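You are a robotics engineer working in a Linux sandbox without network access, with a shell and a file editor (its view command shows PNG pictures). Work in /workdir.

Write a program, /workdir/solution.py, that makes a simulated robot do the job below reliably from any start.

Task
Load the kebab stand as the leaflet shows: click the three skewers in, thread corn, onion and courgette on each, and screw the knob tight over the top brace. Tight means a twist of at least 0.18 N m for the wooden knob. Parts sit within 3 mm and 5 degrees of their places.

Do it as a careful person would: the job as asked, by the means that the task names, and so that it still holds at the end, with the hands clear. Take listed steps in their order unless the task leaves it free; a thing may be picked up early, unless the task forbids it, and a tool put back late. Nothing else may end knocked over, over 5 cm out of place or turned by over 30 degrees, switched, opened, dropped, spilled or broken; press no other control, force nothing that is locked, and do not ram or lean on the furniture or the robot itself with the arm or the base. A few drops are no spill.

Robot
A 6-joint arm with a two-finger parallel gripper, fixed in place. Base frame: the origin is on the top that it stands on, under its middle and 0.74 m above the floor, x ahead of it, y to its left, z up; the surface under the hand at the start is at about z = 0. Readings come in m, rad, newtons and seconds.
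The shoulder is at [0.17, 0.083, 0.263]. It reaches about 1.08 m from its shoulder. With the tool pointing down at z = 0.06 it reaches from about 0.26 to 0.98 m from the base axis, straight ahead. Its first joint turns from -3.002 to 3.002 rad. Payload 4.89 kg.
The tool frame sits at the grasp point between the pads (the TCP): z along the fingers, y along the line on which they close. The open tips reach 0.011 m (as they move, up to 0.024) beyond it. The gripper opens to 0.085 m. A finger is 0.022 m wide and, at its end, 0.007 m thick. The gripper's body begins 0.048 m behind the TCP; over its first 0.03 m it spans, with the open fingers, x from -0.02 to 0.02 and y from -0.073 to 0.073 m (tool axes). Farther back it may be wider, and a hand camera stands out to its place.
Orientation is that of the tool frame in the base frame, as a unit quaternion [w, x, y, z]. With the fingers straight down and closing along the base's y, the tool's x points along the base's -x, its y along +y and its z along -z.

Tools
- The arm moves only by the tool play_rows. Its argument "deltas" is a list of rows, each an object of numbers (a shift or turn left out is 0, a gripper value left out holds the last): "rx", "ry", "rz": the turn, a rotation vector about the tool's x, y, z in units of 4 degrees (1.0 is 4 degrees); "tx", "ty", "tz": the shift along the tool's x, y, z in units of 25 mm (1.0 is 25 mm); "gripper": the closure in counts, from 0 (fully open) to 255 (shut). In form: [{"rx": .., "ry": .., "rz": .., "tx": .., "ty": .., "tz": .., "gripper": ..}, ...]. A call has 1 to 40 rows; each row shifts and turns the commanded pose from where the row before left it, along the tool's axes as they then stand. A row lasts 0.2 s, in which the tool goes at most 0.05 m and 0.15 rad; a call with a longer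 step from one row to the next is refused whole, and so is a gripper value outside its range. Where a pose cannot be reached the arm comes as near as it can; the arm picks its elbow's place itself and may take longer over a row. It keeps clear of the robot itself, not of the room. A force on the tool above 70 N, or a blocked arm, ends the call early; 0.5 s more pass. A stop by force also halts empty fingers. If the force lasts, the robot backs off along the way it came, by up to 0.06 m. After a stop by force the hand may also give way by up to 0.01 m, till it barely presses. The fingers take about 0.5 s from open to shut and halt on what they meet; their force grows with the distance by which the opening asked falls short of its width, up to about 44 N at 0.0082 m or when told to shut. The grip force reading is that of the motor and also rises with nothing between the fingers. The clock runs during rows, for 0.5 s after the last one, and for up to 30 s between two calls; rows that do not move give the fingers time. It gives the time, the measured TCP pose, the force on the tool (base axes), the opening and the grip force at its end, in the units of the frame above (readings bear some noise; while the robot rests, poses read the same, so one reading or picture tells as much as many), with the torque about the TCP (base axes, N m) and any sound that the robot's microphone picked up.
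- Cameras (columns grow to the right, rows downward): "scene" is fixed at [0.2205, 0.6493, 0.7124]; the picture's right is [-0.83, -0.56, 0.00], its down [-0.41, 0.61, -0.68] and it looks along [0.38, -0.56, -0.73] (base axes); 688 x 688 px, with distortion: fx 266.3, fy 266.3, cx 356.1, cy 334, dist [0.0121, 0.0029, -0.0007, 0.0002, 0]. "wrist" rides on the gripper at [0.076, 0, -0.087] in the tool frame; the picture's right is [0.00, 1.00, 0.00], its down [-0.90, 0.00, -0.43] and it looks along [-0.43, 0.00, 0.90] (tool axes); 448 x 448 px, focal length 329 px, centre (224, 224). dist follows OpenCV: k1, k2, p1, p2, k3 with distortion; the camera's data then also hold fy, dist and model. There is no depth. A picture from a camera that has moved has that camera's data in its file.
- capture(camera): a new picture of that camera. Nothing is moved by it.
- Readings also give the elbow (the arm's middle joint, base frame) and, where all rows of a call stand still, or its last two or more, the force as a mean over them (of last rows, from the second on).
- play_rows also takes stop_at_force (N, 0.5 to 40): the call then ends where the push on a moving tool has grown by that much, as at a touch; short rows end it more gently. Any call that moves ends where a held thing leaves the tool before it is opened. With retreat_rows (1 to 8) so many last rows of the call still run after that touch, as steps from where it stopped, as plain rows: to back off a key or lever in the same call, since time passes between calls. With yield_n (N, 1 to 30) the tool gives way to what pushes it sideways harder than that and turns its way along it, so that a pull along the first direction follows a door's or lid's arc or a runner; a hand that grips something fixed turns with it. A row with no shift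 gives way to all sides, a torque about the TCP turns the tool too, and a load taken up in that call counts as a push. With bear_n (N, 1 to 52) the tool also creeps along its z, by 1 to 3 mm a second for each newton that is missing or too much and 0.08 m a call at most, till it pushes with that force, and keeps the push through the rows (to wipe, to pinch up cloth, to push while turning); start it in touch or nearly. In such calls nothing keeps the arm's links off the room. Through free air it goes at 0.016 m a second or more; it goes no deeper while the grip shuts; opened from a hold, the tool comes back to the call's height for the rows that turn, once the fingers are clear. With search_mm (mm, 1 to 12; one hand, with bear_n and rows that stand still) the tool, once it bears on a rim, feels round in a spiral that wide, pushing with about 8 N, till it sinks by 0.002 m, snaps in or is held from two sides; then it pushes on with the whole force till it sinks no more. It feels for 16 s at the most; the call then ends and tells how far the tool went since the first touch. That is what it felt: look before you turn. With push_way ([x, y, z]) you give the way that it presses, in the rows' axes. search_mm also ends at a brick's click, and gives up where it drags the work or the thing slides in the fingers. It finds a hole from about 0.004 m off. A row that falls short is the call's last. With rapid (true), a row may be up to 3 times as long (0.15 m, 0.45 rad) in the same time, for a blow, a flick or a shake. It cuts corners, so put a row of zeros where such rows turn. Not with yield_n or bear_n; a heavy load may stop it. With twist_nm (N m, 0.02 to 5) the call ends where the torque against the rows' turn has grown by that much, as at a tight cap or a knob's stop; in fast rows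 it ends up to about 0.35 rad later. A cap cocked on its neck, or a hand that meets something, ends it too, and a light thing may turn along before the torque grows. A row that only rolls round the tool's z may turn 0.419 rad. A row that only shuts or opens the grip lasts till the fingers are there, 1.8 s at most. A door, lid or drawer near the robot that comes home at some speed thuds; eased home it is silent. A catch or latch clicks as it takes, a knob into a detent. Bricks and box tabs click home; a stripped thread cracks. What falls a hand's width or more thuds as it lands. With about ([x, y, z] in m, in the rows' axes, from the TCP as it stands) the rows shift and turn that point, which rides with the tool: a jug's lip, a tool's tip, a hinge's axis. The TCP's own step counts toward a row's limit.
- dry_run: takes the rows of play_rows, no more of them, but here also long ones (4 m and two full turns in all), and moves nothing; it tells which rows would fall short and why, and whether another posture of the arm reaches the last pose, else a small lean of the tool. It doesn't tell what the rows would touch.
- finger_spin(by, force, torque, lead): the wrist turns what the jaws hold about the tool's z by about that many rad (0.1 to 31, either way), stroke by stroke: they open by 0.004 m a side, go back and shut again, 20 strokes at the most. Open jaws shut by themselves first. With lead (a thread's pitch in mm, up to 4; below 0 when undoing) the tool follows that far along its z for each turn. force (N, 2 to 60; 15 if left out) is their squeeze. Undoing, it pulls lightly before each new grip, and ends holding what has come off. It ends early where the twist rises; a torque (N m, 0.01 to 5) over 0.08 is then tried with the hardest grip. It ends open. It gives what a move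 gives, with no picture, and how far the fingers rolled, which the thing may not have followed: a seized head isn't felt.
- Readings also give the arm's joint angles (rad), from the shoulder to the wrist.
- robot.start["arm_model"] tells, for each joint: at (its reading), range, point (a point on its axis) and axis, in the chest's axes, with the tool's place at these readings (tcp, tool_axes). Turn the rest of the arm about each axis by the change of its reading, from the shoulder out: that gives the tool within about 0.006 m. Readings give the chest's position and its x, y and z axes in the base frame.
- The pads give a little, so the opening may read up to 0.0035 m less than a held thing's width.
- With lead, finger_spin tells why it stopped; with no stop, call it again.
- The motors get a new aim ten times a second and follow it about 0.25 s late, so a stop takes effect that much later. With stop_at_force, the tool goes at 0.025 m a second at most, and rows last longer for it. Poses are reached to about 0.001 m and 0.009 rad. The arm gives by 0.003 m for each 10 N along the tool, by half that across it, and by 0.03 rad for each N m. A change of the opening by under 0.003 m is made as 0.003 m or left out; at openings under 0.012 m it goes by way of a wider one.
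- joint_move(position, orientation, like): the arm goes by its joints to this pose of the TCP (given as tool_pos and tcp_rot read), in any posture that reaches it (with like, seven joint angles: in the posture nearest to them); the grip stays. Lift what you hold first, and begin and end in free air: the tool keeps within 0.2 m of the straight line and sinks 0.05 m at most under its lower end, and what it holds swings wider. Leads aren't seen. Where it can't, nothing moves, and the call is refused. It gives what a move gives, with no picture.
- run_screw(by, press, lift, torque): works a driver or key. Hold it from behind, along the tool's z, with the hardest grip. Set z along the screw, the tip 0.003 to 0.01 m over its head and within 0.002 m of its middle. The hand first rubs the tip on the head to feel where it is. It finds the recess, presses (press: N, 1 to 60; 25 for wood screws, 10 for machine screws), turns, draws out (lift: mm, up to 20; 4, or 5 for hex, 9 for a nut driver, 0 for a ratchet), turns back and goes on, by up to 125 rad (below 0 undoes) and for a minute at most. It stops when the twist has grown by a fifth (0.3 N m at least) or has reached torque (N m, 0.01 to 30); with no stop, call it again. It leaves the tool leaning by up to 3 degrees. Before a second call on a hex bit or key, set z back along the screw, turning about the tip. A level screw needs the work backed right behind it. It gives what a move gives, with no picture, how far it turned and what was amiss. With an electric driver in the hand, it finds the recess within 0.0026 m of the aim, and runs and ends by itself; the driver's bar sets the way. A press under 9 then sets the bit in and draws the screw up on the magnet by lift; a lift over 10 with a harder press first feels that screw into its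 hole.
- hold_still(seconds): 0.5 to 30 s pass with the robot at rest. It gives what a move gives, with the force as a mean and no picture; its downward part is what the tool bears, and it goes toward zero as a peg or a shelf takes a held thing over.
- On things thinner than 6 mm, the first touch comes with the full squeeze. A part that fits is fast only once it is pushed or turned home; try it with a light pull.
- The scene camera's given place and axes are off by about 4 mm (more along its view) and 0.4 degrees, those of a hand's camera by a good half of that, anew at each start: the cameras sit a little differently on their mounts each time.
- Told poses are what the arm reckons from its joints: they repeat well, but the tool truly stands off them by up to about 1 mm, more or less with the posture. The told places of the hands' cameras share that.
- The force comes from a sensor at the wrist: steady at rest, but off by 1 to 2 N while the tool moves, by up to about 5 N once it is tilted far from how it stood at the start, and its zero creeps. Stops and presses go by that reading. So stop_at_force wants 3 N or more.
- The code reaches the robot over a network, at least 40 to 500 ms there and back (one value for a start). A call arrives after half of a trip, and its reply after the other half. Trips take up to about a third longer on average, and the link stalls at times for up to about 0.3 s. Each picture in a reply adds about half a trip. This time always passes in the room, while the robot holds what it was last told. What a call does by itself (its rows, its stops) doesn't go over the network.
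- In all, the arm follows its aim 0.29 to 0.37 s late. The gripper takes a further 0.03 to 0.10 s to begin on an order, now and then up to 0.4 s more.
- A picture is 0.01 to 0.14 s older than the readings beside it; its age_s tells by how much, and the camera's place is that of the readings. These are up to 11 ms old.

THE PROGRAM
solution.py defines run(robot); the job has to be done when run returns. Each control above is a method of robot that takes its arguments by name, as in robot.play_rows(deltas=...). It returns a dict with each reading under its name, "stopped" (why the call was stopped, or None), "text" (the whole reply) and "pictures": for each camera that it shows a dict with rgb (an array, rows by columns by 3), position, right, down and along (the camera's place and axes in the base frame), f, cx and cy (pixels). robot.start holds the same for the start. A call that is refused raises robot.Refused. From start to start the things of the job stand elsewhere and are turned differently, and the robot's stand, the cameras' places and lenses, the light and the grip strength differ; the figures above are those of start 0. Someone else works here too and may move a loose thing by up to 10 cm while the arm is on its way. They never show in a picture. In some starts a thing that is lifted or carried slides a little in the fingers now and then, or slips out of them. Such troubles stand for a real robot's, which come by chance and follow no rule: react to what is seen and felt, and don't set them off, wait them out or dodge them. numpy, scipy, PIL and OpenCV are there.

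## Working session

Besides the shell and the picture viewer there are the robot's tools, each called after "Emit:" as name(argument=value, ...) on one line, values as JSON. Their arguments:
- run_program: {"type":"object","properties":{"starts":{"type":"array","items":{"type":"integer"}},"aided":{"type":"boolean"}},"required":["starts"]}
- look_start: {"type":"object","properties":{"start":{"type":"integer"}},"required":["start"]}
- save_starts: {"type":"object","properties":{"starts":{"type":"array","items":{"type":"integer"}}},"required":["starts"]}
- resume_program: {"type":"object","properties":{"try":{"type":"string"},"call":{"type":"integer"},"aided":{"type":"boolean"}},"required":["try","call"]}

Start 0 reads:
t: 0.0
tool_pos: [0.4426, -0.2873, 0.3397]
tcp_rot: [0.0, 0.0, 1.0, 0.0]
ft_force: [0.0, 0.0, 0.0]
ft_torque: [0.0, 0.0, 0.0]
finger_gap: 0.0853
finger_force: 0.1
joint angles: [-0.929, -0.042, 0.0, 1.887, 1.845, 1.571, -0.929]
elbow: [0.0552, 0.019, 0.6882]
chest position: [0.0001, -0.0, 0.2632]
chest axes: [[1.0, 0.0, 0.0], [0.0, 1.0, 0.0], [0.0, 0.0, 1.0]]
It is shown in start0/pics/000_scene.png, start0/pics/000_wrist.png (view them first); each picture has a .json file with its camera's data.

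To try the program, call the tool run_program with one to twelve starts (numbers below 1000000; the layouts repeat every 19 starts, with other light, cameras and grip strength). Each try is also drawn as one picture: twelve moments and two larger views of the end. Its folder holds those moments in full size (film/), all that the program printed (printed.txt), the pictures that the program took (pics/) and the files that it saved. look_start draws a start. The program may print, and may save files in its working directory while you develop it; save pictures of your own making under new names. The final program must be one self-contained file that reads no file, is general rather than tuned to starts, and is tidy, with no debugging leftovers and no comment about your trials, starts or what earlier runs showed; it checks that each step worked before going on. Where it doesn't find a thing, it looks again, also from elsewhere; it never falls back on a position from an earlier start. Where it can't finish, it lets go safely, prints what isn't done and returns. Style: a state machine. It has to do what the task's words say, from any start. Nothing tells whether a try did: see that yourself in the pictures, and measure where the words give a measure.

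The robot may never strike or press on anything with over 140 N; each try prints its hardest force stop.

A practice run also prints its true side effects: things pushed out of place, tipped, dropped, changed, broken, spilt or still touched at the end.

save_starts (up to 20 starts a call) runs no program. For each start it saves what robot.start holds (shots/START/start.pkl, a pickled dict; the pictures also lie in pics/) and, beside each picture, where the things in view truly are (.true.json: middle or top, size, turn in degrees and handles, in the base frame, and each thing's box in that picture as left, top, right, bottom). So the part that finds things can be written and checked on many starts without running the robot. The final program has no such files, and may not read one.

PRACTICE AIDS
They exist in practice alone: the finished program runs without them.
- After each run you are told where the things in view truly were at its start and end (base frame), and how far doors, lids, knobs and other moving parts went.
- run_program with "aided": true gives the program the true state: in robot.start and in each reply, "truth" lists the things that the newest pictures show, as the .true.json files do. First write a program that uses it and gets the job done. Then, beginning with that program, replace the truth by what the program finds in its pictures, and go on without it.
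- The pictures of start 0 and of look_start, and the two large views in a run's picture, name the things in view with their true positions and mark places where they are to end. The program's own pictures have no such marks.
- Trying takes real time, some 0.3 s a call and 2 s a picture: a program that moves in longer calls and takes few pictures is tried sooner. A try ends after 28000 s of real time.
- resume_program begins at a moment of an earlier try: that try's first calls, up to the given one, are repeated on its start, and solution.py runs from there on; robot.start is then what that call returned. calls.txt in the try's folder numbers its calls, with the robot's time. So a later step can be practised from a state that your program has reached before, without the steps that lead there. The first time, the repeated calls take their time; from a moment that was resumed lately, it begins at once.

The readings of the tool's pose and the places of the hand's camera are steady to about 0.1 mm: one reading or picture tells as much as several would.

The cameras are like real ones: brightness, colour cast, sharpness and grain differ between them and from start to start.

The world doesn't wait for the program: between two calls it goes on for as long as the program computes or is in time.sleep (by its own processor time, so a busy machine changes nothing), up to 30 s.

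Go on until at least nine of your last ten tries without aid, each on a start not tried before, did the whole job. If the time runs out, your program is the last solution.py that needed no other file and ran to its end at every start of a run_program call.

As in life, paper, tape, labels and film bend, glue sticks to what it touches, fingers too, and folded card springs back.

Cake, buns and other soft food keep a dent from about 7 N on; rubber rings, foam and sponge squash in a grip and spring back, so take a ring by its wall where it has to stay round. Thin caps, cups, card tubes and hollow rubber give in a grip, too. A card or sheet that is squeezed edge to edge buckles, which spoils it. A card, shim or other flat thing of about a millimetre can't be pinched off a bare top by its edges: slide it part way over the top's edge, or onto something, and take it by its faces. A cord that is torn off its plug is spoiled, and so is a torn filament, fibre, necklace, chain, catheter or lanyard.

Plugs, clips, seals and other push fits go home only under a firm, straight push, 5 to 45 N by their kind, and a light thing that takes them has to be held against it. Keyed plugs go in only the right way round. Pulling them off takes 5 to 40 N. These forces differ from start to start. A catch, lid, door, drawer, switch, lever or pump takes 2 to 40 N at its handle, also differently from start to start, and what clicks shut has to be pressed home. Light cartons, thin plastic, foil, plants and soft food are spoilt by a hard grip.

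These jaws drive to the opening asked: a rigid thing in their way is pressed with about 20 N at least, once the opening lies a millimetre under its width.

```bash
cd /workdir && ls -laR . | head -50 && cat start0/pics/*.json && nproc && free -g && python3 -c "import cv2, numpy, scipy; print(cv2.__version__, numpy.__version__, scipy.__version__)"; pip list 2>/dev/null
```

```text
.:
total 16
drwxr-xr-x  4 agent agent 4096 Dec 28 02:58 .
drwxr-xr-x 22 root  root  4096 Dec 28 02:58 ..
drwxr-xr-x  2 agent agent 4096 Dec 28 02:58 pics
drwxr-xr-x  3 agent agent 4096 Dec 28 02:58 start0

./pics:
total 8
drwxr-xr-x 2 agent agent 4096 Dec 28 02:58 .
drwxr-xr-x 4 agent agent 4096 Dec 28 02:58 ..

./start0:
total 12
drwxr-xr-x 3 agent agent 4096 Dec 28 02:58 .
drwxr-xr-x 4 agent agent 4096 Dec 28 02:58 ..
drwxr-xr-x 2 agent agent 4096 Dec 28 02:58 pics

./start0/pics:
total 1048
drwxr-xr-x 2 agent agent   4096 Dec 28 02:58 .
drwxr-xr-x 3 agent agent   4096 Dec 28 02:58 ..
-rw-r--r-- 1 agent agent    277 Jan  1  1970 000_scene.json
-rw-r--r-- 1 agent agent 718083 Jan  1  1970 000_scene.png
-rw-r--r-- 1 agent agent    196 Jan  1  1970 000_wrist.json
-rw-r--r-- 1 agent agent 335123 Jan  1  1970 000_wrist.png
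{"position": [0.2205, 0.6493, 0.7124], "right": [-0.8276, -0.5613, 0.0], "down": [-0.4112, 0.6062, -0.6808], "along": [0.3821, -0.5634, -0.7325], "f": 266.3, "cx": 356.1, "cy": 334.0, "fy": 266.3, "dist": [0.0121, 0.0029, -0.0007, 0.0002, 0], "model": "radial", "age_s": 0.047}{"position": [0.3659, -0.2875, 0.4259], "right": [-0.0008, 1.0, 0.0004], "down": [0.9026, 0.0005, 0.4305], "along": [0.4305, 0.0007, -0.9026], "f": 329.1, "cx": 224.0, "cy": 224.0, "age_s": 0.039}2
               total        used        free      shared  buff/cache   available
Mem:               3           0           3           0           0           3
Swap:              0           0           0
4.12.0 2.3.5 1.16.1
```

View /workdir/start0/pics/000_scene.png

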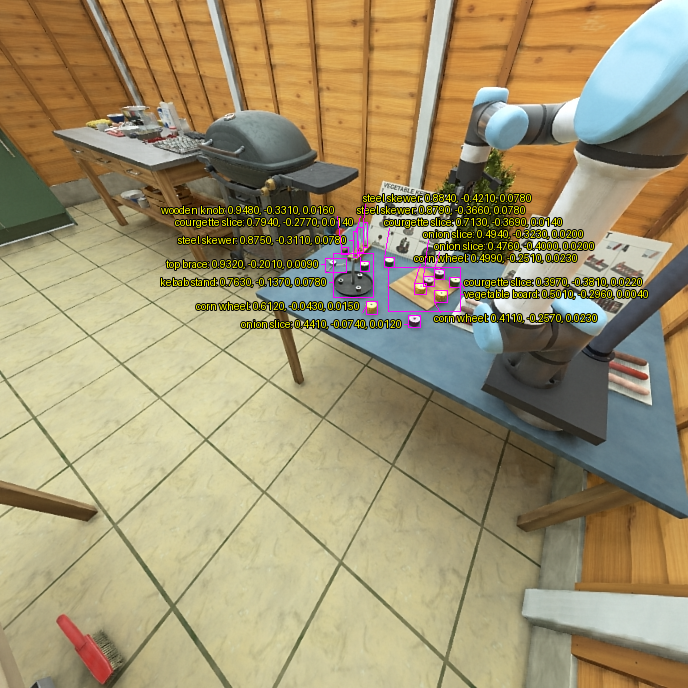

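View /workdir/start0/pics/000_wrist.png

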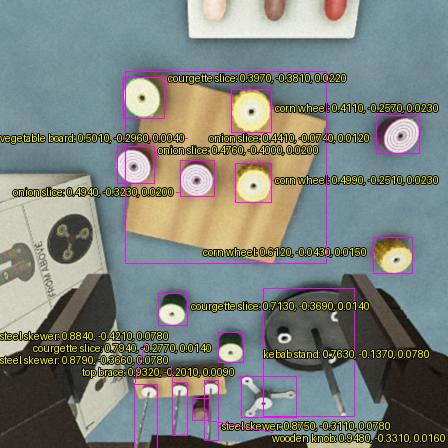

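Emit:
save_starts(starts=[0,1,2,3,4,5,6,7,8,9,10,11,12,13,14,15,16,17,18])

```text
shots/0: start.pkl, pics/000_scene.true.json, pics/000_wrist.true.json
shots/1: start.pkl, pics/000_scene.true.json, pics/000_wrist.true.json
shots/2: start.pkl, pics/000_scene.true.json, pics/000_wrist.true.json
shots/3: start.pkl, pics/000_scene.true.json, pics/000_wrist.true.json
shots/4: start.pkl, pics/000_scene.true.json, pics/000_wrist.true.json
shots/5: start.pkl, pics/000_scene.true.json, pics/000_wrist.true.json
shots/6: start.pkl, pics/000_scene.true.json, pics/000_wrist.true.json
shots/7: start.pkl, pics/000_scene.true.json, pics/000_wrist.true.json
shots/8: start.pkl, pics/000_scene.true.json, pics/000_wrist.true.json
shots/9: start.pkl, pics/000_scene.true.json, pics/000_wrist.true.json
shots/10: start.pkl, pics/000_scene.true.json, pics/000_wrist.true.json
shots/11: start.pkl, pics/000_scene.true.json, pics/000_wrist.true.json
shots/12: start.pkl, pics/000_scene.true.json, pics/000_wrist.true.json
shots/13: start.pkl, pics/000_scene.true.json, pics/000_wrist.true.json
shots/14: start.pkl, pics/000_scene.true.json, pics/000_wrist.true.json
shots/15: start.pkl, pics/000_scene.true.json, pics/000_wrist.true.json
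shots/16: start.pkl, pics/000_scene.true.json, pics/000_wrist.true.json
shots/17: start.pkl, pics/000_scene.true.json, pics/000_wrist.true.json
shots/18: start.pkl, pics/000_scene.true.json, pics/000_wrist.true.json
```

Emit:
look_start(start=1)

```text
t: 0.0
tool_pos: [0.3124, -0.4018, 0.2578]
tcp_rot: [0.0, 0.0, 1.0, 0.0]
ft_force: [0.0, 0.0, 0.0]
ft_torque: [0.0, 0.0, 0.0]
finger_gap: 0.0851
finger_force: 0.1
joint angles: [-1.297, 0.026, 0.0, 2.046, 2.072, 1.571, -1.295]
elbow: [0.0697, -0.0089, 0.6879]
chest position: [0.0001, -0.0001, 0.2631]
chest axes: [[1.0, 0.0, 0.0], [0.0, 1.0, 0.0], [0.0, 0.0, 1.0]]
pictures: runs/002_start1/pics/000_scene.png, runs/002_start1/pics/000_wrist.png
```

```bash
cd /workdir && ls -R shots/0 runs; python3 - <<'E'
import pickle, json
d=pickle.load(open('shots/0/start.pkl','rb'))
for k,v in d.items():
    if k=='pictures':
        for c,p in v.items():
            print(c,{a:(b.shape if hasattr(b,'shape') and b.ndim>1 else b) for a,b in p.items()})
    else: print(k,v)
for t in json.load(open('shots/0/pics/000_scene.true.json')): print(t)
E
cat shots/0/pics/000_wrist.true.json
```

```text
runs:
002_start1

runs/002_start1:
pics

runs/002_start1/pics:
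000_scene.json
000_scene.png
000_wrist.json
000_wrist.png

shots/0:
pics
start.pkl

shots/0/pics:
000_scene.json
000_scene.png
000_scene.true.json
000_wrist.json
000_wrist.png
000_wrist.true.json
stopped None
text t: 0.0
tool_pos: [0.4426, -0.2873, 0.3397]
tcp_rot: [0.0, 0.0, 1.0, 0.0]
ft_force: [0.0, 0.0, 0.0]
ft_torque: [0.0, 0.0, 0.0]
finger_gap: 0.0853
finger_force: 0.1
joint angles: [-0.929, -0.042, 0.0, 1.887, 1.845, 1.571, -0.929]
elbow: [0.0552, 0.019, 0.6882]
chest position: [0.0001, -0.0, 0.2632]
chest axes: [[1.0, 0.0, 0.0], [0.0, 1.0, 0.0], [0.0, 0.0, 1.0]]
t 0.0
tool_pos [0.4426, -0.2873, 0.3397]
tcp_rot [0.0, 0.0, 1.0, 0.0]
ft_force [0.0, 0.0, 0.0]
ft_torque [0.0, 0.0, 0.0]
finger_gap 0.0853
finger_force 0.1
joint angles [-0.929, -0.042, 0.0, 1.887, 1.845, 1.571, -0.929]
elbow [0.0552, 0.019, 0.6882]
chest position [0.0001, -0.0, 0.2632]
chest axes [[1.0, 0.0, 0.0], [0.0, 1.0, 0.0], [0.0, 0.0, 1.0]]
scene {'position': array([0.2205, 0.6493, 0.7124]), 'right': array([-0.8276, -0.5613,  0.    ]), 'down': array([-0.4112,  0.6062, -0.6808]), 'along': array([ 0.3821, -0.5634, -0.7325]), 'f': 266.3, 'cx': 356.1, 'cy': 334.0, 'fy': 266.3, 'dist': array([ 0.0121,  0.0029, -0.0007,  0.0002,  0.    ]), 'model': 'radial', 'age_s': 0.047, 'rgb': (688, 688, 3)}
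wrist {'position': array([ 0.3659, -0.2875,  0.4259]), 'right': array([-8.e-04,  1.e+00,  4.e-04]), 'down': array([9.026e-01, 5.000e-04, 4.305e-01]), 'along': array([ 4.305e-01,  7.000e-04, -9.026e-01]), 'f': 329.1, 'cx': 224.0, 'cy': 224.0, 'age_s': 0.039, 'rgb': (448, 448, 3)}
arm_model {'at': [-0.92834, -0.04259, 0.0, 1.8874, 1.84534, 1.57027, -0.92799], 'range': [[-2.96706, 2.96706], [-1.65806, 1.95477], [0.0, 0.0], [0.03491, 2.86234], [-1.15192, 4.76475], [-2.96706, 2.96706], [-3.05433, 3.05433]], 'point': [[0.06, 0.0, 0.0], [0.1705, 0.0827, 0.0], [0.1705, 0.0827, 0.0], [0.0548, 0.0187, 0.4247], [0.2809, -0.2835, 0.3186], [0.3826, -0.2074, 0.3186], [0.4426, -0.2874, 0.2186]], 'axis': [[0.0, 0.0, 1.0], [0.8006, 0.5992, 0.0], [0.0, 0.0, 0.0], [0.8006, 0.5992, 0.0], [-0.8006, -0.5992, 0.0], [-0.5992, 0.8006, -0.0004], [0.0007, 0.0, -1.0]], 'slides': [False, False, False, False, False, False, False], 'tcp': [0.4427, -0.2874, 0.0766], 'tool_axes': [[-1.0, 0.0003, -0.0007], [0.0003, 1.0, 0.0], [0.0007, 0.0, -1.0]]}
time_s
things
{"time_s": 0.0, "things": [{"name": "kebab stand", "centre": [0.763, -0.137, 0.078], "size": [0.176, 0.176, 0.156], "yaw": 0.0, "tilt": 0, "foot_top_z": [0.0, 0.156], "box": [263, 288, 354, 416]}, {"name": "corn wheel", "centre": [0.411, -0.257, 0.023], "size": [0.045, 0.043, 0.03], "yaw": -6.0, "tilt": 0, "foot_top_z": [0.008, 0.038], "box": [231, 89, 271, 132]}, {"name": "corn wheel", "centre": [0.499, -0.251, 0.023], "size": [0.045, 0.043, 0.03], "yaw": 140.0, "tilt": 0, "foot_top_z": [0.008, 0.038], "box": [235, 163, 271, 202]}, {"name": "corn wheel", "centre": [0.612, -0.043, 0.015], "size": [0.045, 0.043, 0.03], "yaw": 173.0, "tilt": 0, "foot_top_z": [0.0, 0.03], "box": [373, 237, 412, 273]}, {"name": "onion slice", "centre": [0.441, -0.074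, 0.012], "size": [0.044, 0.042, 0.024], "yaw": 137.0, "tilt": 0, "foot_top_z": [0.0, 0.024], "box": [376, 115, 419, 153]}, {"name": "onion slice", "centre": [0.476, -0.4, 0.02], "size": [0.044, 0.042, 0.024], "yaw": 154.0, "tilt": 0, "foot_top_z": [0.008, 0.032], "box": [117, 146, 154, 183]}, {"name": "onion slice", "centre": [0.494, -0.323, 0.02], "size": [0.044, 0.042, 0.024], "yaw": -97.0, "tilt": 0, "foot_top_z": [0.008, 0.032], "box": [180, 160, 214, 196]}, {"name": "courgette slice", "centre": [0.713, -0.369, 0.014], "size": [0.042, 0.04, 0.027], "yaw": 21.0, "tilt": 0, "foot_top_z": [0.0, 0.027], "box": [158, 293, 187, 325]}, {"name": "courgette slice", "centre": [0.794, -0.277, 0.014], "size": [0.042, 0.04, 0.027], "yaw": 70.0, "tilt": 0, "foot_top_z": [0.0, 0.027], "box": [218, 332, 243, 362]}, {"name": "courgette slice", "centre": [0.397, -0.381, 0.022], "size": [0.042, 0.04, 0.027], "yaw": 5.0, "tilt": 0, "foot_top_z": [0.008, 0.035], "box": [123, 77, 164, 118]}, {"name": "top brace", "centre": [0.932, -0.201, 0.009], "size": [0.113, 0.099, 0.018], "yaw": -174.0, "tilt": 0, "foot_top_z": [0.0, 0.018], "box": [241, 376, 296, 417]}, {"name": "steel skewer", "centre": [0.875, -0.311, 0.078], "size": [0.025, 0.025, 0.137], "yaw": -175.0, "tilt": 0, "foot_top_z": [0.009, 0.146], "box": [204, 380, 218, 440]}, {"name": "steel skewer", "centre": [0.879, -0.366, 0.078], "size": [0.025, 0.025, 0.137], "yaw": -175.0, "tilt": 0, "foot_top_z": [0.009, 0.146], "box": [172, 382, 187, 435]}, {"name": "steel skewer", "centre": [0.884, -0.421, 0.078], "size": [0.025, 0.025, 0.137], "yaw": -175.0, "tilt": 0, "foot_top_z": [0.009, 0.146], "box": [134, 384, 157, 448]}, {"name": "wooden knob", "centre": [0.948, -0.331, 0.016], "size": [0.032, 0.032, 0.031], "yaw": 147.0, "tilt": 0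, "foot_top_z": [0.0, 0.031], "box": [192, 398, 209, 420]}, {"name": "vegetable board", "centre": [0.501, -0.296, 0.004], "size": [0.215, 0.225, 0.008], "yaw": 166.0, "tilt": 0, "foot_top_z": [0.0, 0.008], "box": [125, 71, 326, 263]}]}
```

View /workdir/runs/002_start1/pics/000_scene.png

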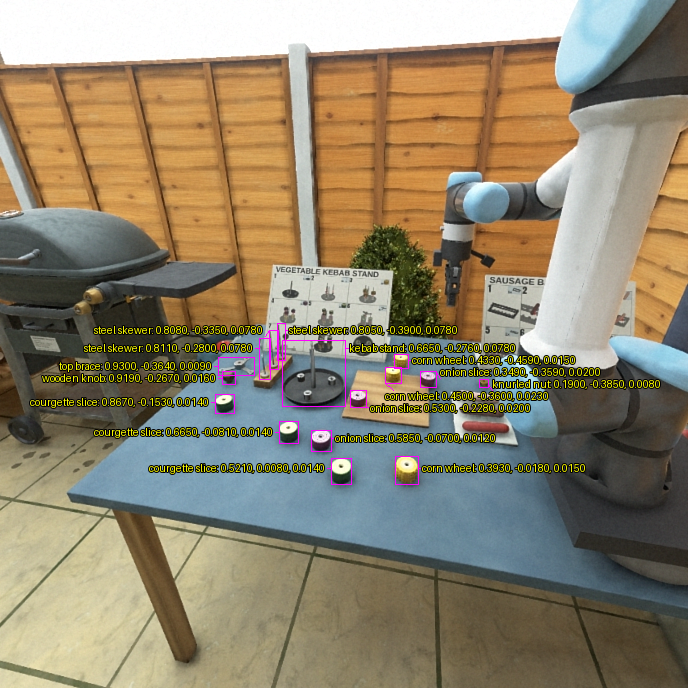

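View /workdir/runs/002_start1/pics/000_wrist.png

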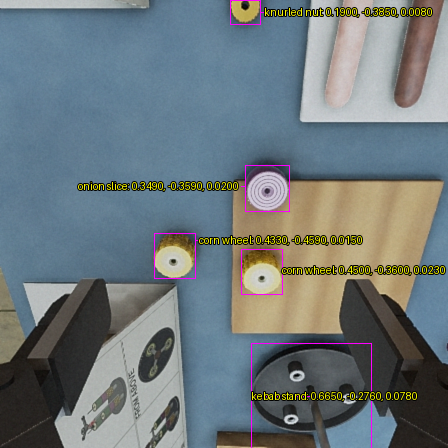

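```bash
cd /workdir && mkdir -p dev && python3 - <<'E'
import pickle, json, cv2, numpy as np
W=[];S=[]
for s in range(19):
    d=pickle.load(open(f'shots/{s}/start.pkl','rb'))
    w=d['wrist']['rgb'][...,::-1].copy() if 'wrist' in d else d['pictures']['wrist']['rgb'][...,::-1].copy()
    sc=d['scene'] if 'scene' in d else d['pictures']['scene']
    im=sc['rgb'][...,::-1].copy()
    print(s,list(d.keys()) if s==0 else '', d['tool_pos'],d['tcp_rot'],sc['position'],im.shape,sc['f'],sc.get('model'),w.shape,d['wrist']['f'] if 'wrist' in d else d['pictures']['wrist']['f'])
    cv2.putText(w,str(s),(5,25),0,1,(0,0,255),2);cv2.putText(im,str(s),(5,25),0,1,(0,0,255),2)
    W.append(cv2.resize(w,(448,448)));S.append(cv2.resize(im,(600,600)))
W.append(W[0]*0);S.append(S[0]*0)
cv2.imwrite('dev/w.png',np.vstack([np.hstack(W[i*5:i*5+5]) for i in range(4)]))
cv2.imwrite('dev/s.png',np.vstack([np.hstack(S[i*5:i*5+5]) for i in range(4)]))
E
```

```text
0 ['stopped', 'text', 't', 'tool_pos', 'tcp_rot', 'ft_force', 'ft_torque', 'finger_gap', 'finger_force', 'joint angles', 'elbow', 'chest position', 'chest axes', 'pictures', 'arm_model'] [0.4426, -0.2873, 0.3397] [0.0, 0.0, 1.0, 0.0] [0.2205 0.6493 0.7124] (688, 688, 3) 266.3 radial (448, 448, 3) 329.1
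1  [0.3124, -0.4018, 0.2578] [0.0, 0.0, 1.0, 0.0] [0.4002 0.4989 0.5528] (688, 688, 3) 341.5 radial (448, 448, 3) 329.1
2  [0.2061, -0.5921, 0.259] [0.0, 0.0, 1.0, 0.0] [0.4002 0.499  0.5526] (688, 688, 3) 339.5 radial (448, 448, 3) 329.1
3  [0.4302, 0.0424, 0.2643] [0.0, 0.0, 1.0, 0.0] [ 0.0505 -0.6492  0.5525] (688, 688, 3) 277.3 radial (448, 448, 3) 329.1
4  [0.6054, -0.1194, 0.2949] [0.0, 0.0, 1.0, 0.0] [ 0.2205 -0.4996  0.7122] (688, 688, 3) 305.3 radial (448, 448, 3) 329.1
5  [0.5704, 0.0025, 0.3335] [0.0, 0.0, 1.0, 0.0] [0.4002 0.499  0.5525] (688, 688, 3) 261.3 radial (448, 448, 3) 329.1
6  [0.1389, 0.4339, 0.3139] [0.0, 0.0, 1.0, 0.0] [0.3996 0.5003 0.7117] (688, 688, 3) 299.7 radial (448, 448, 3) 329.1
7  [0.2629, -0.3585, 0.291] [0.0, 0.0, 1.0, 0.0] [0.4004 0.4989 0.5528] (688, 688, 3) 329.3 radial (448, 448, 3) 329.1
8  [0.3043, -0.3794, 0.2442] [0.0, 0.0, 1.0, 0.0] [0.4003 0.4992 0.5524] (688, 688, 3) 285.7 radial (448, 448, 3) 329.1
9  [0.4407, -0.1753, 0.2782] [0.0, 0.0, 1.0, -0.001] [0.4003 0.4991 0.5525] (688, 688, 3) 299.7 radial (448, 448, 3) 329.1
10  [0.4537, -0.3504, 0.2412] [0.0, 0.0, 1.0, 0.0] [0.4001 0.6491 0.5525] (688, 688, 3) 275.2 radial (448, 448, 3) 329.1
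11  [0.4371, -0.0988, 0.2522] [-0.001, 0.0, 1.0, 0.001] [ 0.4002 -0.4996  0.7122] (688, 688, 3) 323.4 radial (448, 448, 3) 329.1
12  [0.298, -0.4255, 0.3423] [0.0, 0.0, 1.0, 0.0] [0.4003 0.499  0.5528] (688, 688, 3) 353.9 radial (448, 448, 3) 329.1
13  [0.5089, -0.0378, 0.2945] [0.0, -0.001, 1.0, 0.0] [ 0.0509 -0.6497  0.7125] (688, 688, 3) 274.4 radial (448, 448, 3) 329.1
14  [-0.0376, 0.4753, 0.2569] [0.0, 0.001, 1.0, -0.001] [0.0501 0.65   0.7121] (688, 688, 3) 273.5 radial (448, 448, 3) 329.1
15  [0.1841, -0.614, 0.3217] [0.0, 0.0, 1.0, 0.0] [ 0.3999 -0.4999  0.5521] (688, 688, 3) 230.9 radial (448, 448, 3) 329.1
16  [0.6249, -0.036, 0.2445] [0.0, 0.0, 1.0, 0.0] [ 0.4004 -0.4997  0.7121] (688, 688, 3) 346.6 radial (448, 448, 3) 329.1
17  [0.5377, -0.0128, 0.2739] [0.001, 0.0, 1.0, -0.001] [ 0.2206 -0.6493  0.7125] (688, 688, 3) 262.7 radial (448, 448, 3) 329.1
18  [0.6205, 0.0644, 0.2846] [0.0, 0.0, 1.0, 0.0] [ 0.4    -0.6491  0.7124] (688, 688, 3) 276.0 radial (448, 448, 3) 329.1
```

View /workdir/dev/w.png

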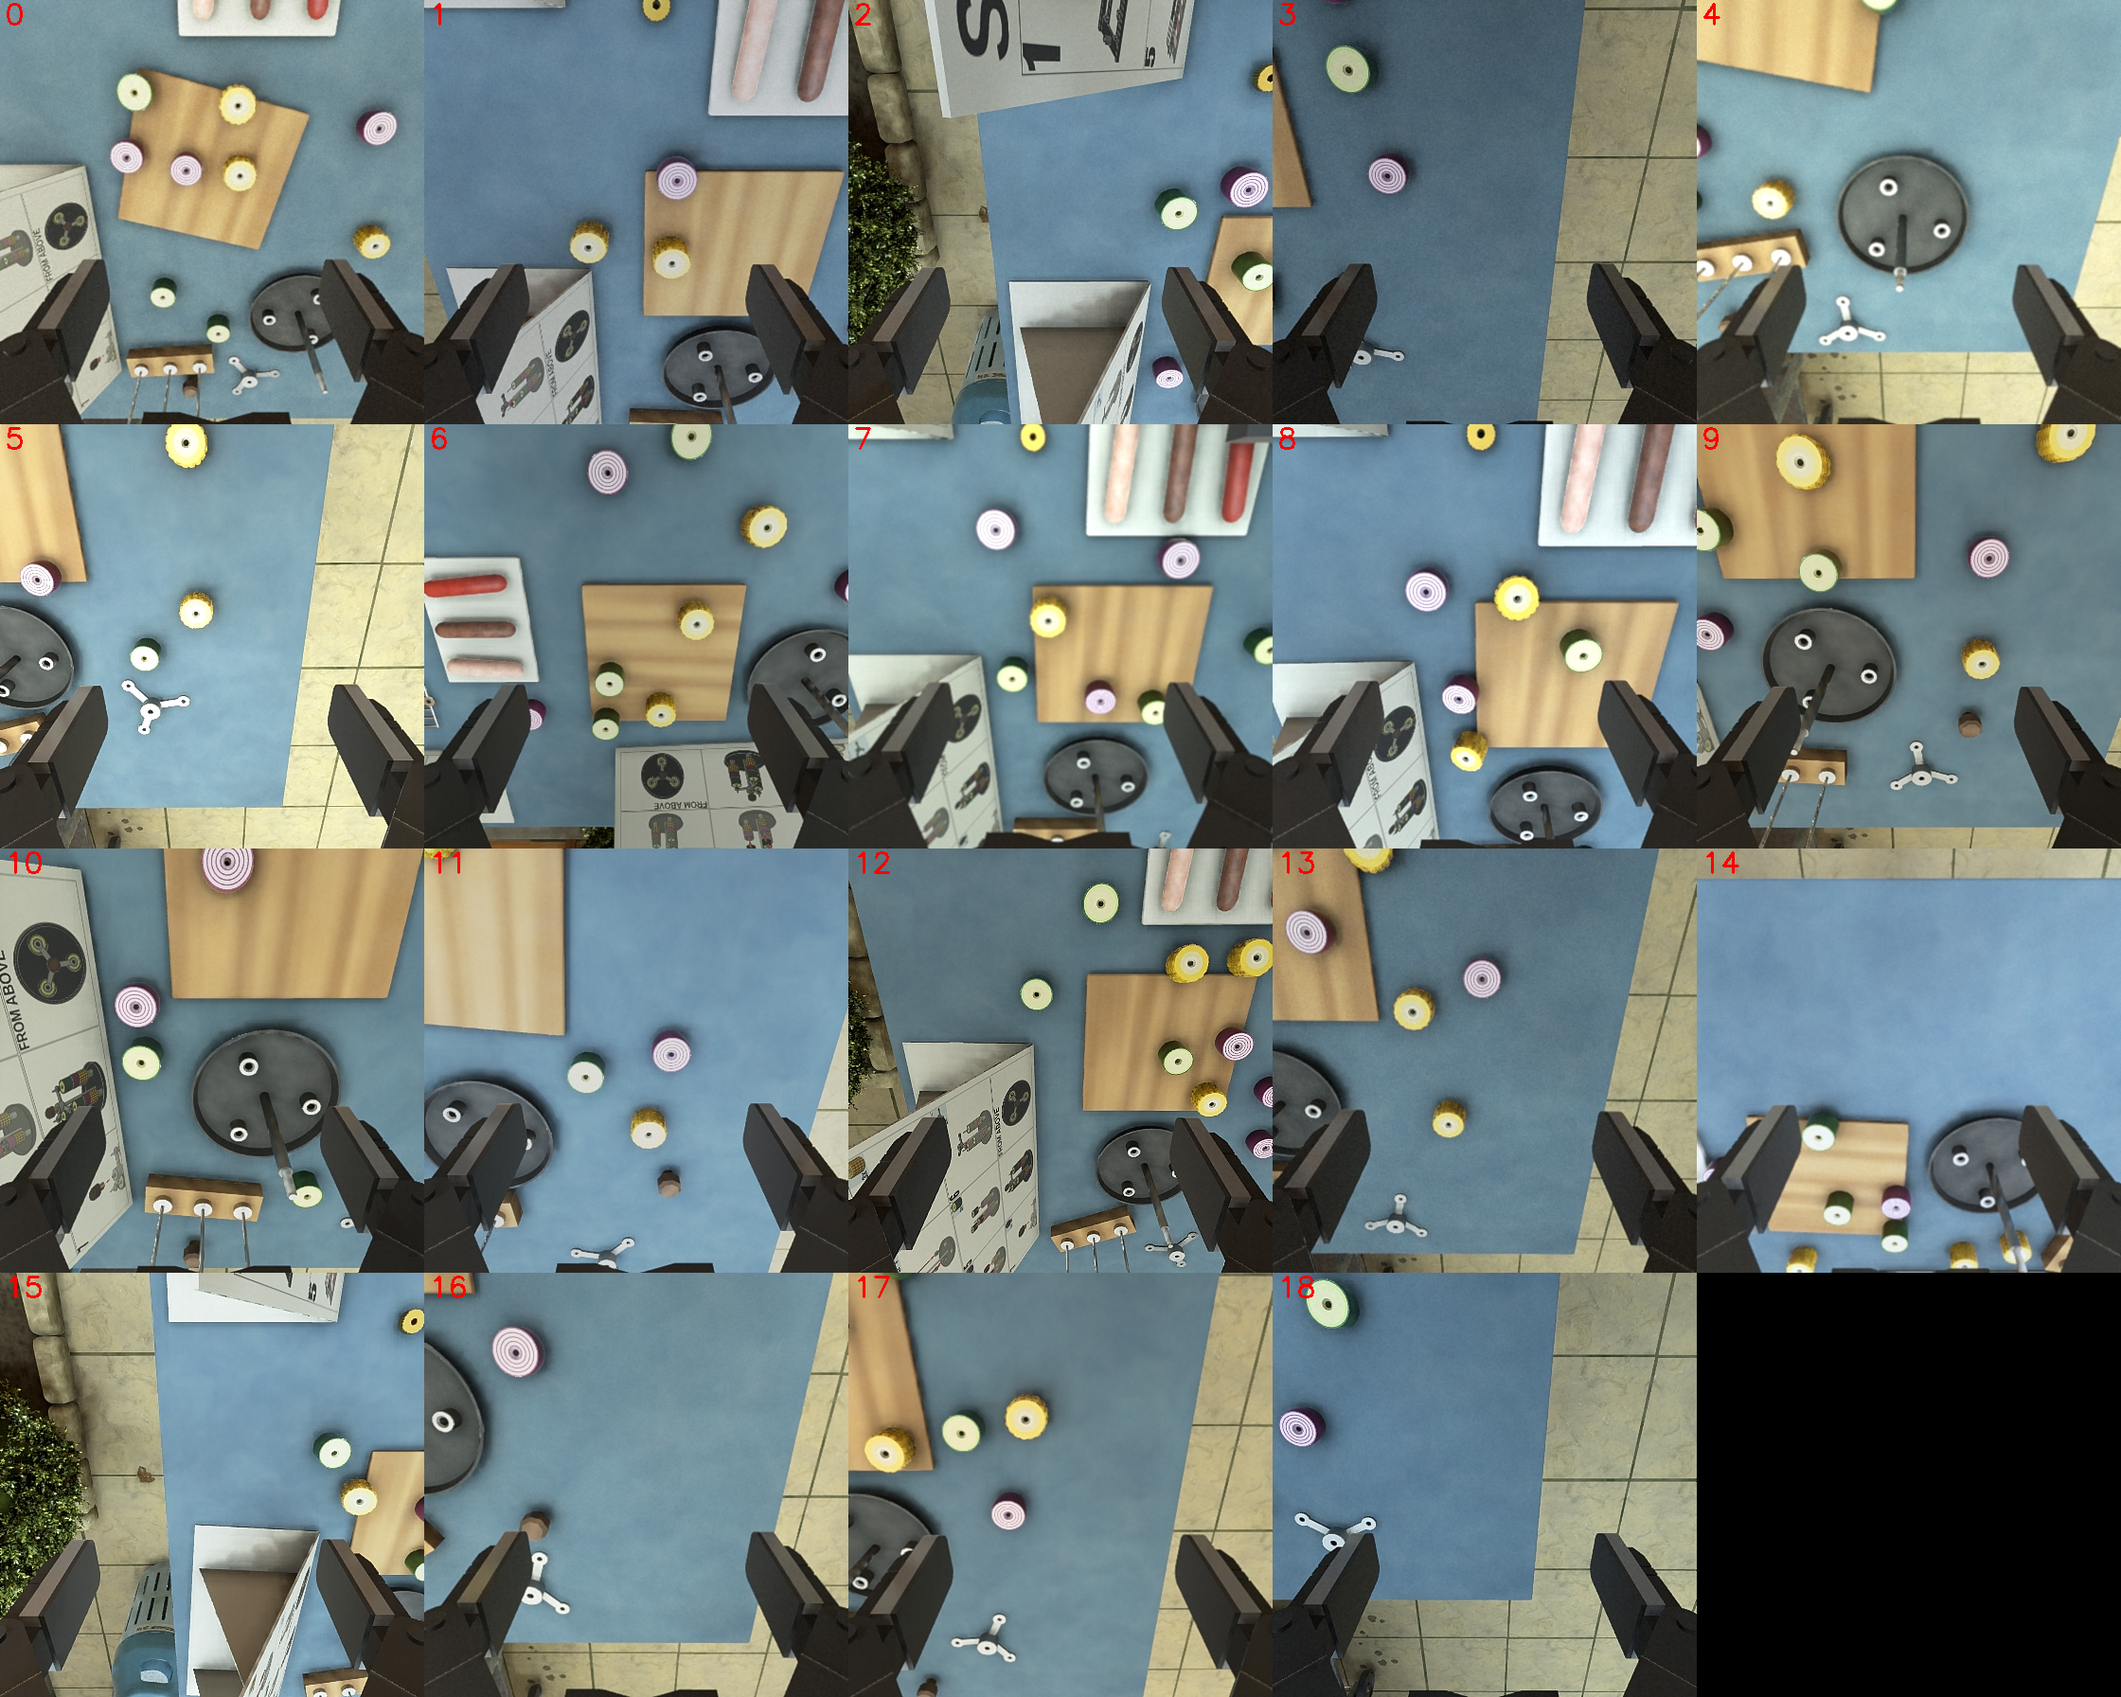

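View /workdir/dev/s.png

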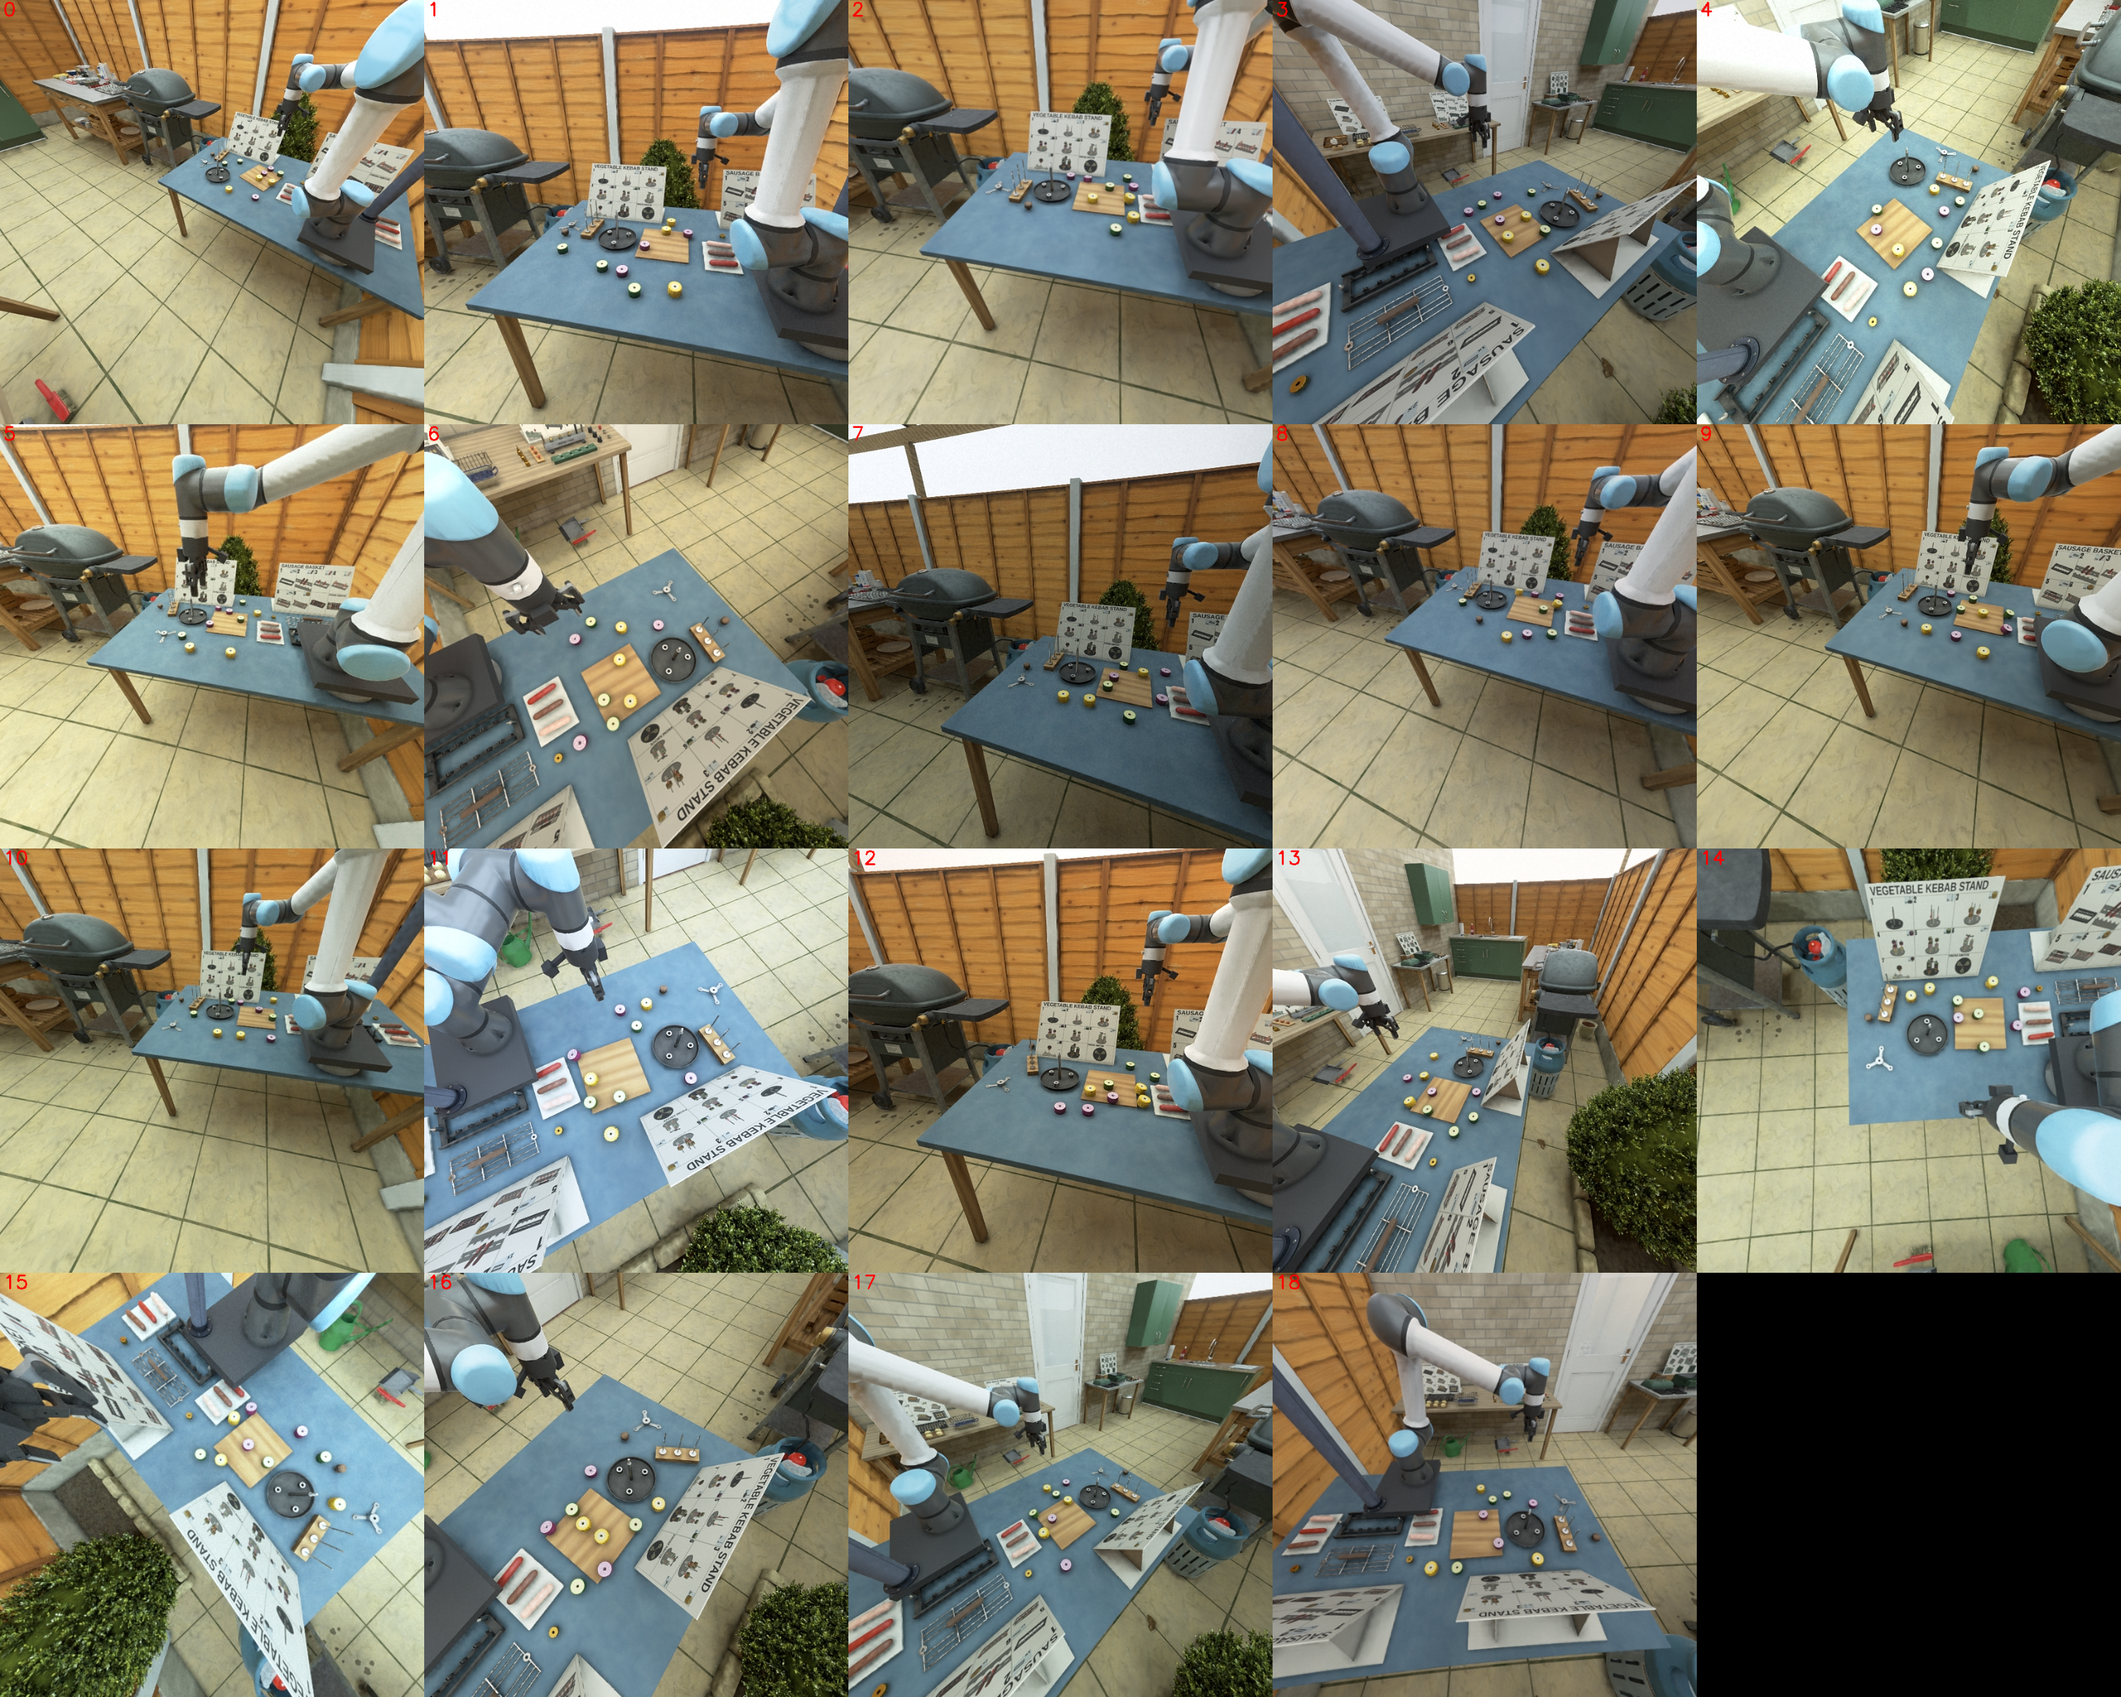

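```bash
cd /workdir && python3 - <<'E'
import json, numpy as np
import matplotlib
E
python3 - <<'E'
import json, numpy as np, cv2
tiles=[]
for s in range(19):
    T={}
    for c in ('scene','wrist'):
        for t in json.load(open(f'/workdir/shots/{s}/pics/000_{c}.true.json'))['things']:
            T[(t['name'],tuple(t['centre']))]=t
    im=np.full((400,400,3),255,np.uint8)
    def P(x,y): return (int(200-y*190),int(250-x*230*190/230))
    cv2.circle(im,P(0,0),4,(0,0,0),-1)
    cv2.circle(im,P(0,0),int(.98*190),(200,200,200),1)
    line=[]
    for (n,c),t in T.items():
        col={'corn wheel':(0,200,255),'onion slice':(200,0,200),'courgette slice':(0,150,0),'kebab stand':(0,0,0),'steel skewer':(255,0,0),'wooden knob':(0,60,150),'top brace':(128,128,128)}.get(n,(0,0,255))
        cv2.circle(im,P(*c[:2]),max(1,int(t['size'][0]/2*190)),col,1 if n in('kebab stand','vegetable board','top brace') else -1 if col!=(0,0,255) else 1)
        if n in('kebab stand','wooden knob','top brace','steel skewer','vegetable board'): line.append(f"{n.split()[-1]}({c[0]:.2f},{c[1]:.2f} r{np.hypot(*c[:2]):.2f} y{t['yaw']:.0f})")
        elif col==(0,0,255): line.append(n)
    print(s,len(T),' '.join(line))
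    cv2.putText(im,str(s),(5,25),0,1,(0,0,255),2)
    tiles.append(im)
tiles.append(tiles[0]*0)
cv2.imwrite('/workdir/dev/l.png',np.vstack([np.hstack(tiles[i*5:i*5+5]) for i in range(4)]))
E
```

```text
0 16 stand(0.76,-0.14 r0.78 y0) brace(0.93,-0.20 r0.95 y-174) skewer(0.88,-0.31 r0.93 y-175) skewer(0.88,-0.37 r0.95 y-175) skewer(0.88,-0.42 r0.98 y-175) knob(0.95,-0.33 r1.00 y147) board(0.50,-0.30 r0.58 y166)
1 16 stand(0.67,-0.28 r0.72 y180) brace(0.93,-0.36 r1.00 y4) skewer(0.81,-0.28 r0.86 y177) skewer(0.81,-0.34 r0.87 y177) skewer(0.81,-0.39 r0.89 y177) knob(0.92,-0.27 r0.96 y-121) knurled nut
2 16 stand(0.62,-0.28 r0.68 y-180) brace(0.89,-0.25 r0.92 y141) skewer(0.77,-0.20 r0.79 y178) skewer(0.76,-0.25 r0.80 y178) skewer(0.76,-0.31 r0.82 y178) knob(0.69,-0.14 r0.71 y153) knurled nut
3 16 stand(0.63,-0.33 r0.71 y171) brace(0.76,-0.13 r0.77 y164) skewer(0.82,-0.28 r0.86 y163) skewer(0.80,-0.33 r0.87 y163) skewer(0.79,-0.38 r0.87 y163) knob(0.91,-0.36 r0.97 y73) board(0.40,-0.28 r0.49 y-180)
4 16 stand(0.71,-0.13 r0.72 y-72) brace(0.92,-0.21 r0.94 y156) skewer(0.76,-0.29 r0.82 y-171) skewer(0.77,-0.35 r0.84 y-171) skewer(0.78,-0.40 r0.88 y-171) knob(0.90,-0.40 r0.98 y61) board(0.43,-0.26 r0.50 y170)
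5 16 stand(0.73,-0.29 r0.79 y-179) brace(0.83,-0.10 r0.84 y70) skewer(0.86,-0.30 r0.92 y-164) skewer(0.88,-0.35 r0.95 y-164) skewer(0.90,-0.41 r0.98 y-164) knob(0.98,-0.36 r1.04 y92) board(0.50,-0.28 r0.58 y-180)
6 16 stand(0.33,0.68 r0.76 y-87) brace(0.05,0.83 r0.83 y-26) skewer(0.29,0.84 r0.88 y-93) skewer(0.34,0.83 r0.90 y-93) skewer(0.40,0.83 r0.92 y-93) knob(0.31,0.95 r1.00 y92) board(0.29,0.47 r0.55 y-90)
7 16 stand(0.62,-0.30 r0.69 y174) brace(0.85,-0.15 r0.86 y145) skewer(0.77,-0.31 r0.83 y180) skewer(0.77,-0.36 r0.85 y180) skewer(0.77,-0.42 r0.87 y180) knob(0.87,-0.26 r0.91 y-20) pork sausage
8 16 stand(0.68,-0.29 r0.74 y-180) brace(0.95,-0.34 r1.01 y153) skewer(0.81,-0.29 r0.87 y-177) skewer(0.82,-0.35 r0.89 y-177) skewer(0.82,-0.40 r0.91 y-177) knob(0.67,-0.10 r0.68 y-18) pork sausage
9 16 stand(0.58,-0.28 r0.64 y177) brace(0.79,-0.17 r0.81 y39) skewer(0.76,-0.30 r0.82 y176) skewer(0.76,-0.35 r0.83 y176) skewer(0.75,-0.41 r0.86 y176) knob(0.67,-0.09 r0.68 y89) board(0.35,-0.28 r0.45 y180)
10 16 stand(0.58,-0.29 r0.65 y175) brace(0.82,-0.08 r0.82 y123) skewer(0.75,-0.31 r0.81 y173) skewer(0.74,-0.36 r0.83 y173) skewer(0.74,-0.42 r0.85 y173) knob(0.86,-0.38 r0.94 y-80) board(0.35,-0.28 r0.45 y-180)
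11 16 stand(0.63,-0.29 r0.70 y-179) brace(0.89,-0.16 r0.91 y-13) skewer(0.77,-0.30 r0.82 y-176) skewer(0.77,-0.36 r0.85 y-176) skewer(0.78,-0.41 r0.88 y-176) knob(0.71,-0.05 r0.71 y-35) board(0.38,-0.28 r0.47 y175)
12 16 stand(0.62,-0.28 r0.68 y-180) brace(0.85,-0.18 r0.87 y-125) skewer(0.77,-0.31 r0.83 y-157) skewer(0.79,-0.36 r0.87 y-157) skewer(0.81,-0.41 r0.91 y-157) knob(0.87,-0.56 r1.03 y154) pork sausage
13 16 stand(0.68,-0.32 r0.76 y179) brace(0.93,-0.20 r0.95 y18) skewer(0.82,-0.29 r0.87 y-180) skewer(0.82,-0.35 r0.89 y-180) skewer(0.82,-0.41 r0.91 y-180) knob(0.95,-0.43 r1.04 y95) board(0.45,-0.28 r0.53 y-180)
14 16 stand(0.21,0.59 r0.63 y89) brace(0.11,0.81 r0.81 y-158) skewer(0.31,0.76 r0.82 y-106) skewer(0.36,0.75 r0.83 y-106) skewer(0.41,0.73 r0.84 y-106) knob(0.30,0.83 r0.88 y135) board(0.25,0.36 r0.44 y-93)
15 16 stand(0.57,-0.29 r0.64 y-180) brace(0.82,-0.11 r0.83 y-162) skewer(0.72,-0.29 r0.77 y-168) skewer(0.73,-0.34 r0.81 y-168) skewer(0.74,-0.40 r0.84 y-168) knob(0.62,-0.09 r0.63 y-36) leaflet
16 16 stand(0.63,-0.28 r0.69 y180) brace(0.85,-0.18 r0.87 y-107) skewer(0.78,-0.32 r0.84 y-149) skewer(0.80,-0.36 r0.88 y-149) skewer(0.83,-0.41 r0.93 y-149) knob(0.75,-0.16 r0.77 y-18) board(0.41,-0.29 r0.50 y179)
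17 16 stand(0.72,-0.27 r0.77 y-178) brace(0.92,-0.15 r0.93 y6) skewer(0.87,-0.30 r0.92 y-174) skewer(0.88,-0.35 r0.95 y-174) skewer(0.89,-0.41 r0.98 y-174) knob(1.03,-0.25 r1.06 y-3) board(0.50,-0.28 r0.58 y180)
18 15 stand(0.57,-0.28 r0.64 y-180) brace(0.82,-0.15 r0.83 y86) skewer(0.74,-0.26 r0.79 y176) skewer(0.74,-0.32 r0.81 y176) skewer(0.74,-0.37 r0.83 y176) knob(0.87,-0.35 r0.93 y-175)Traceback (most recent call last):
  File "<stdin>", line 2, in <module>
ModuleNotFoundError: No module named 'matplotlib'
```

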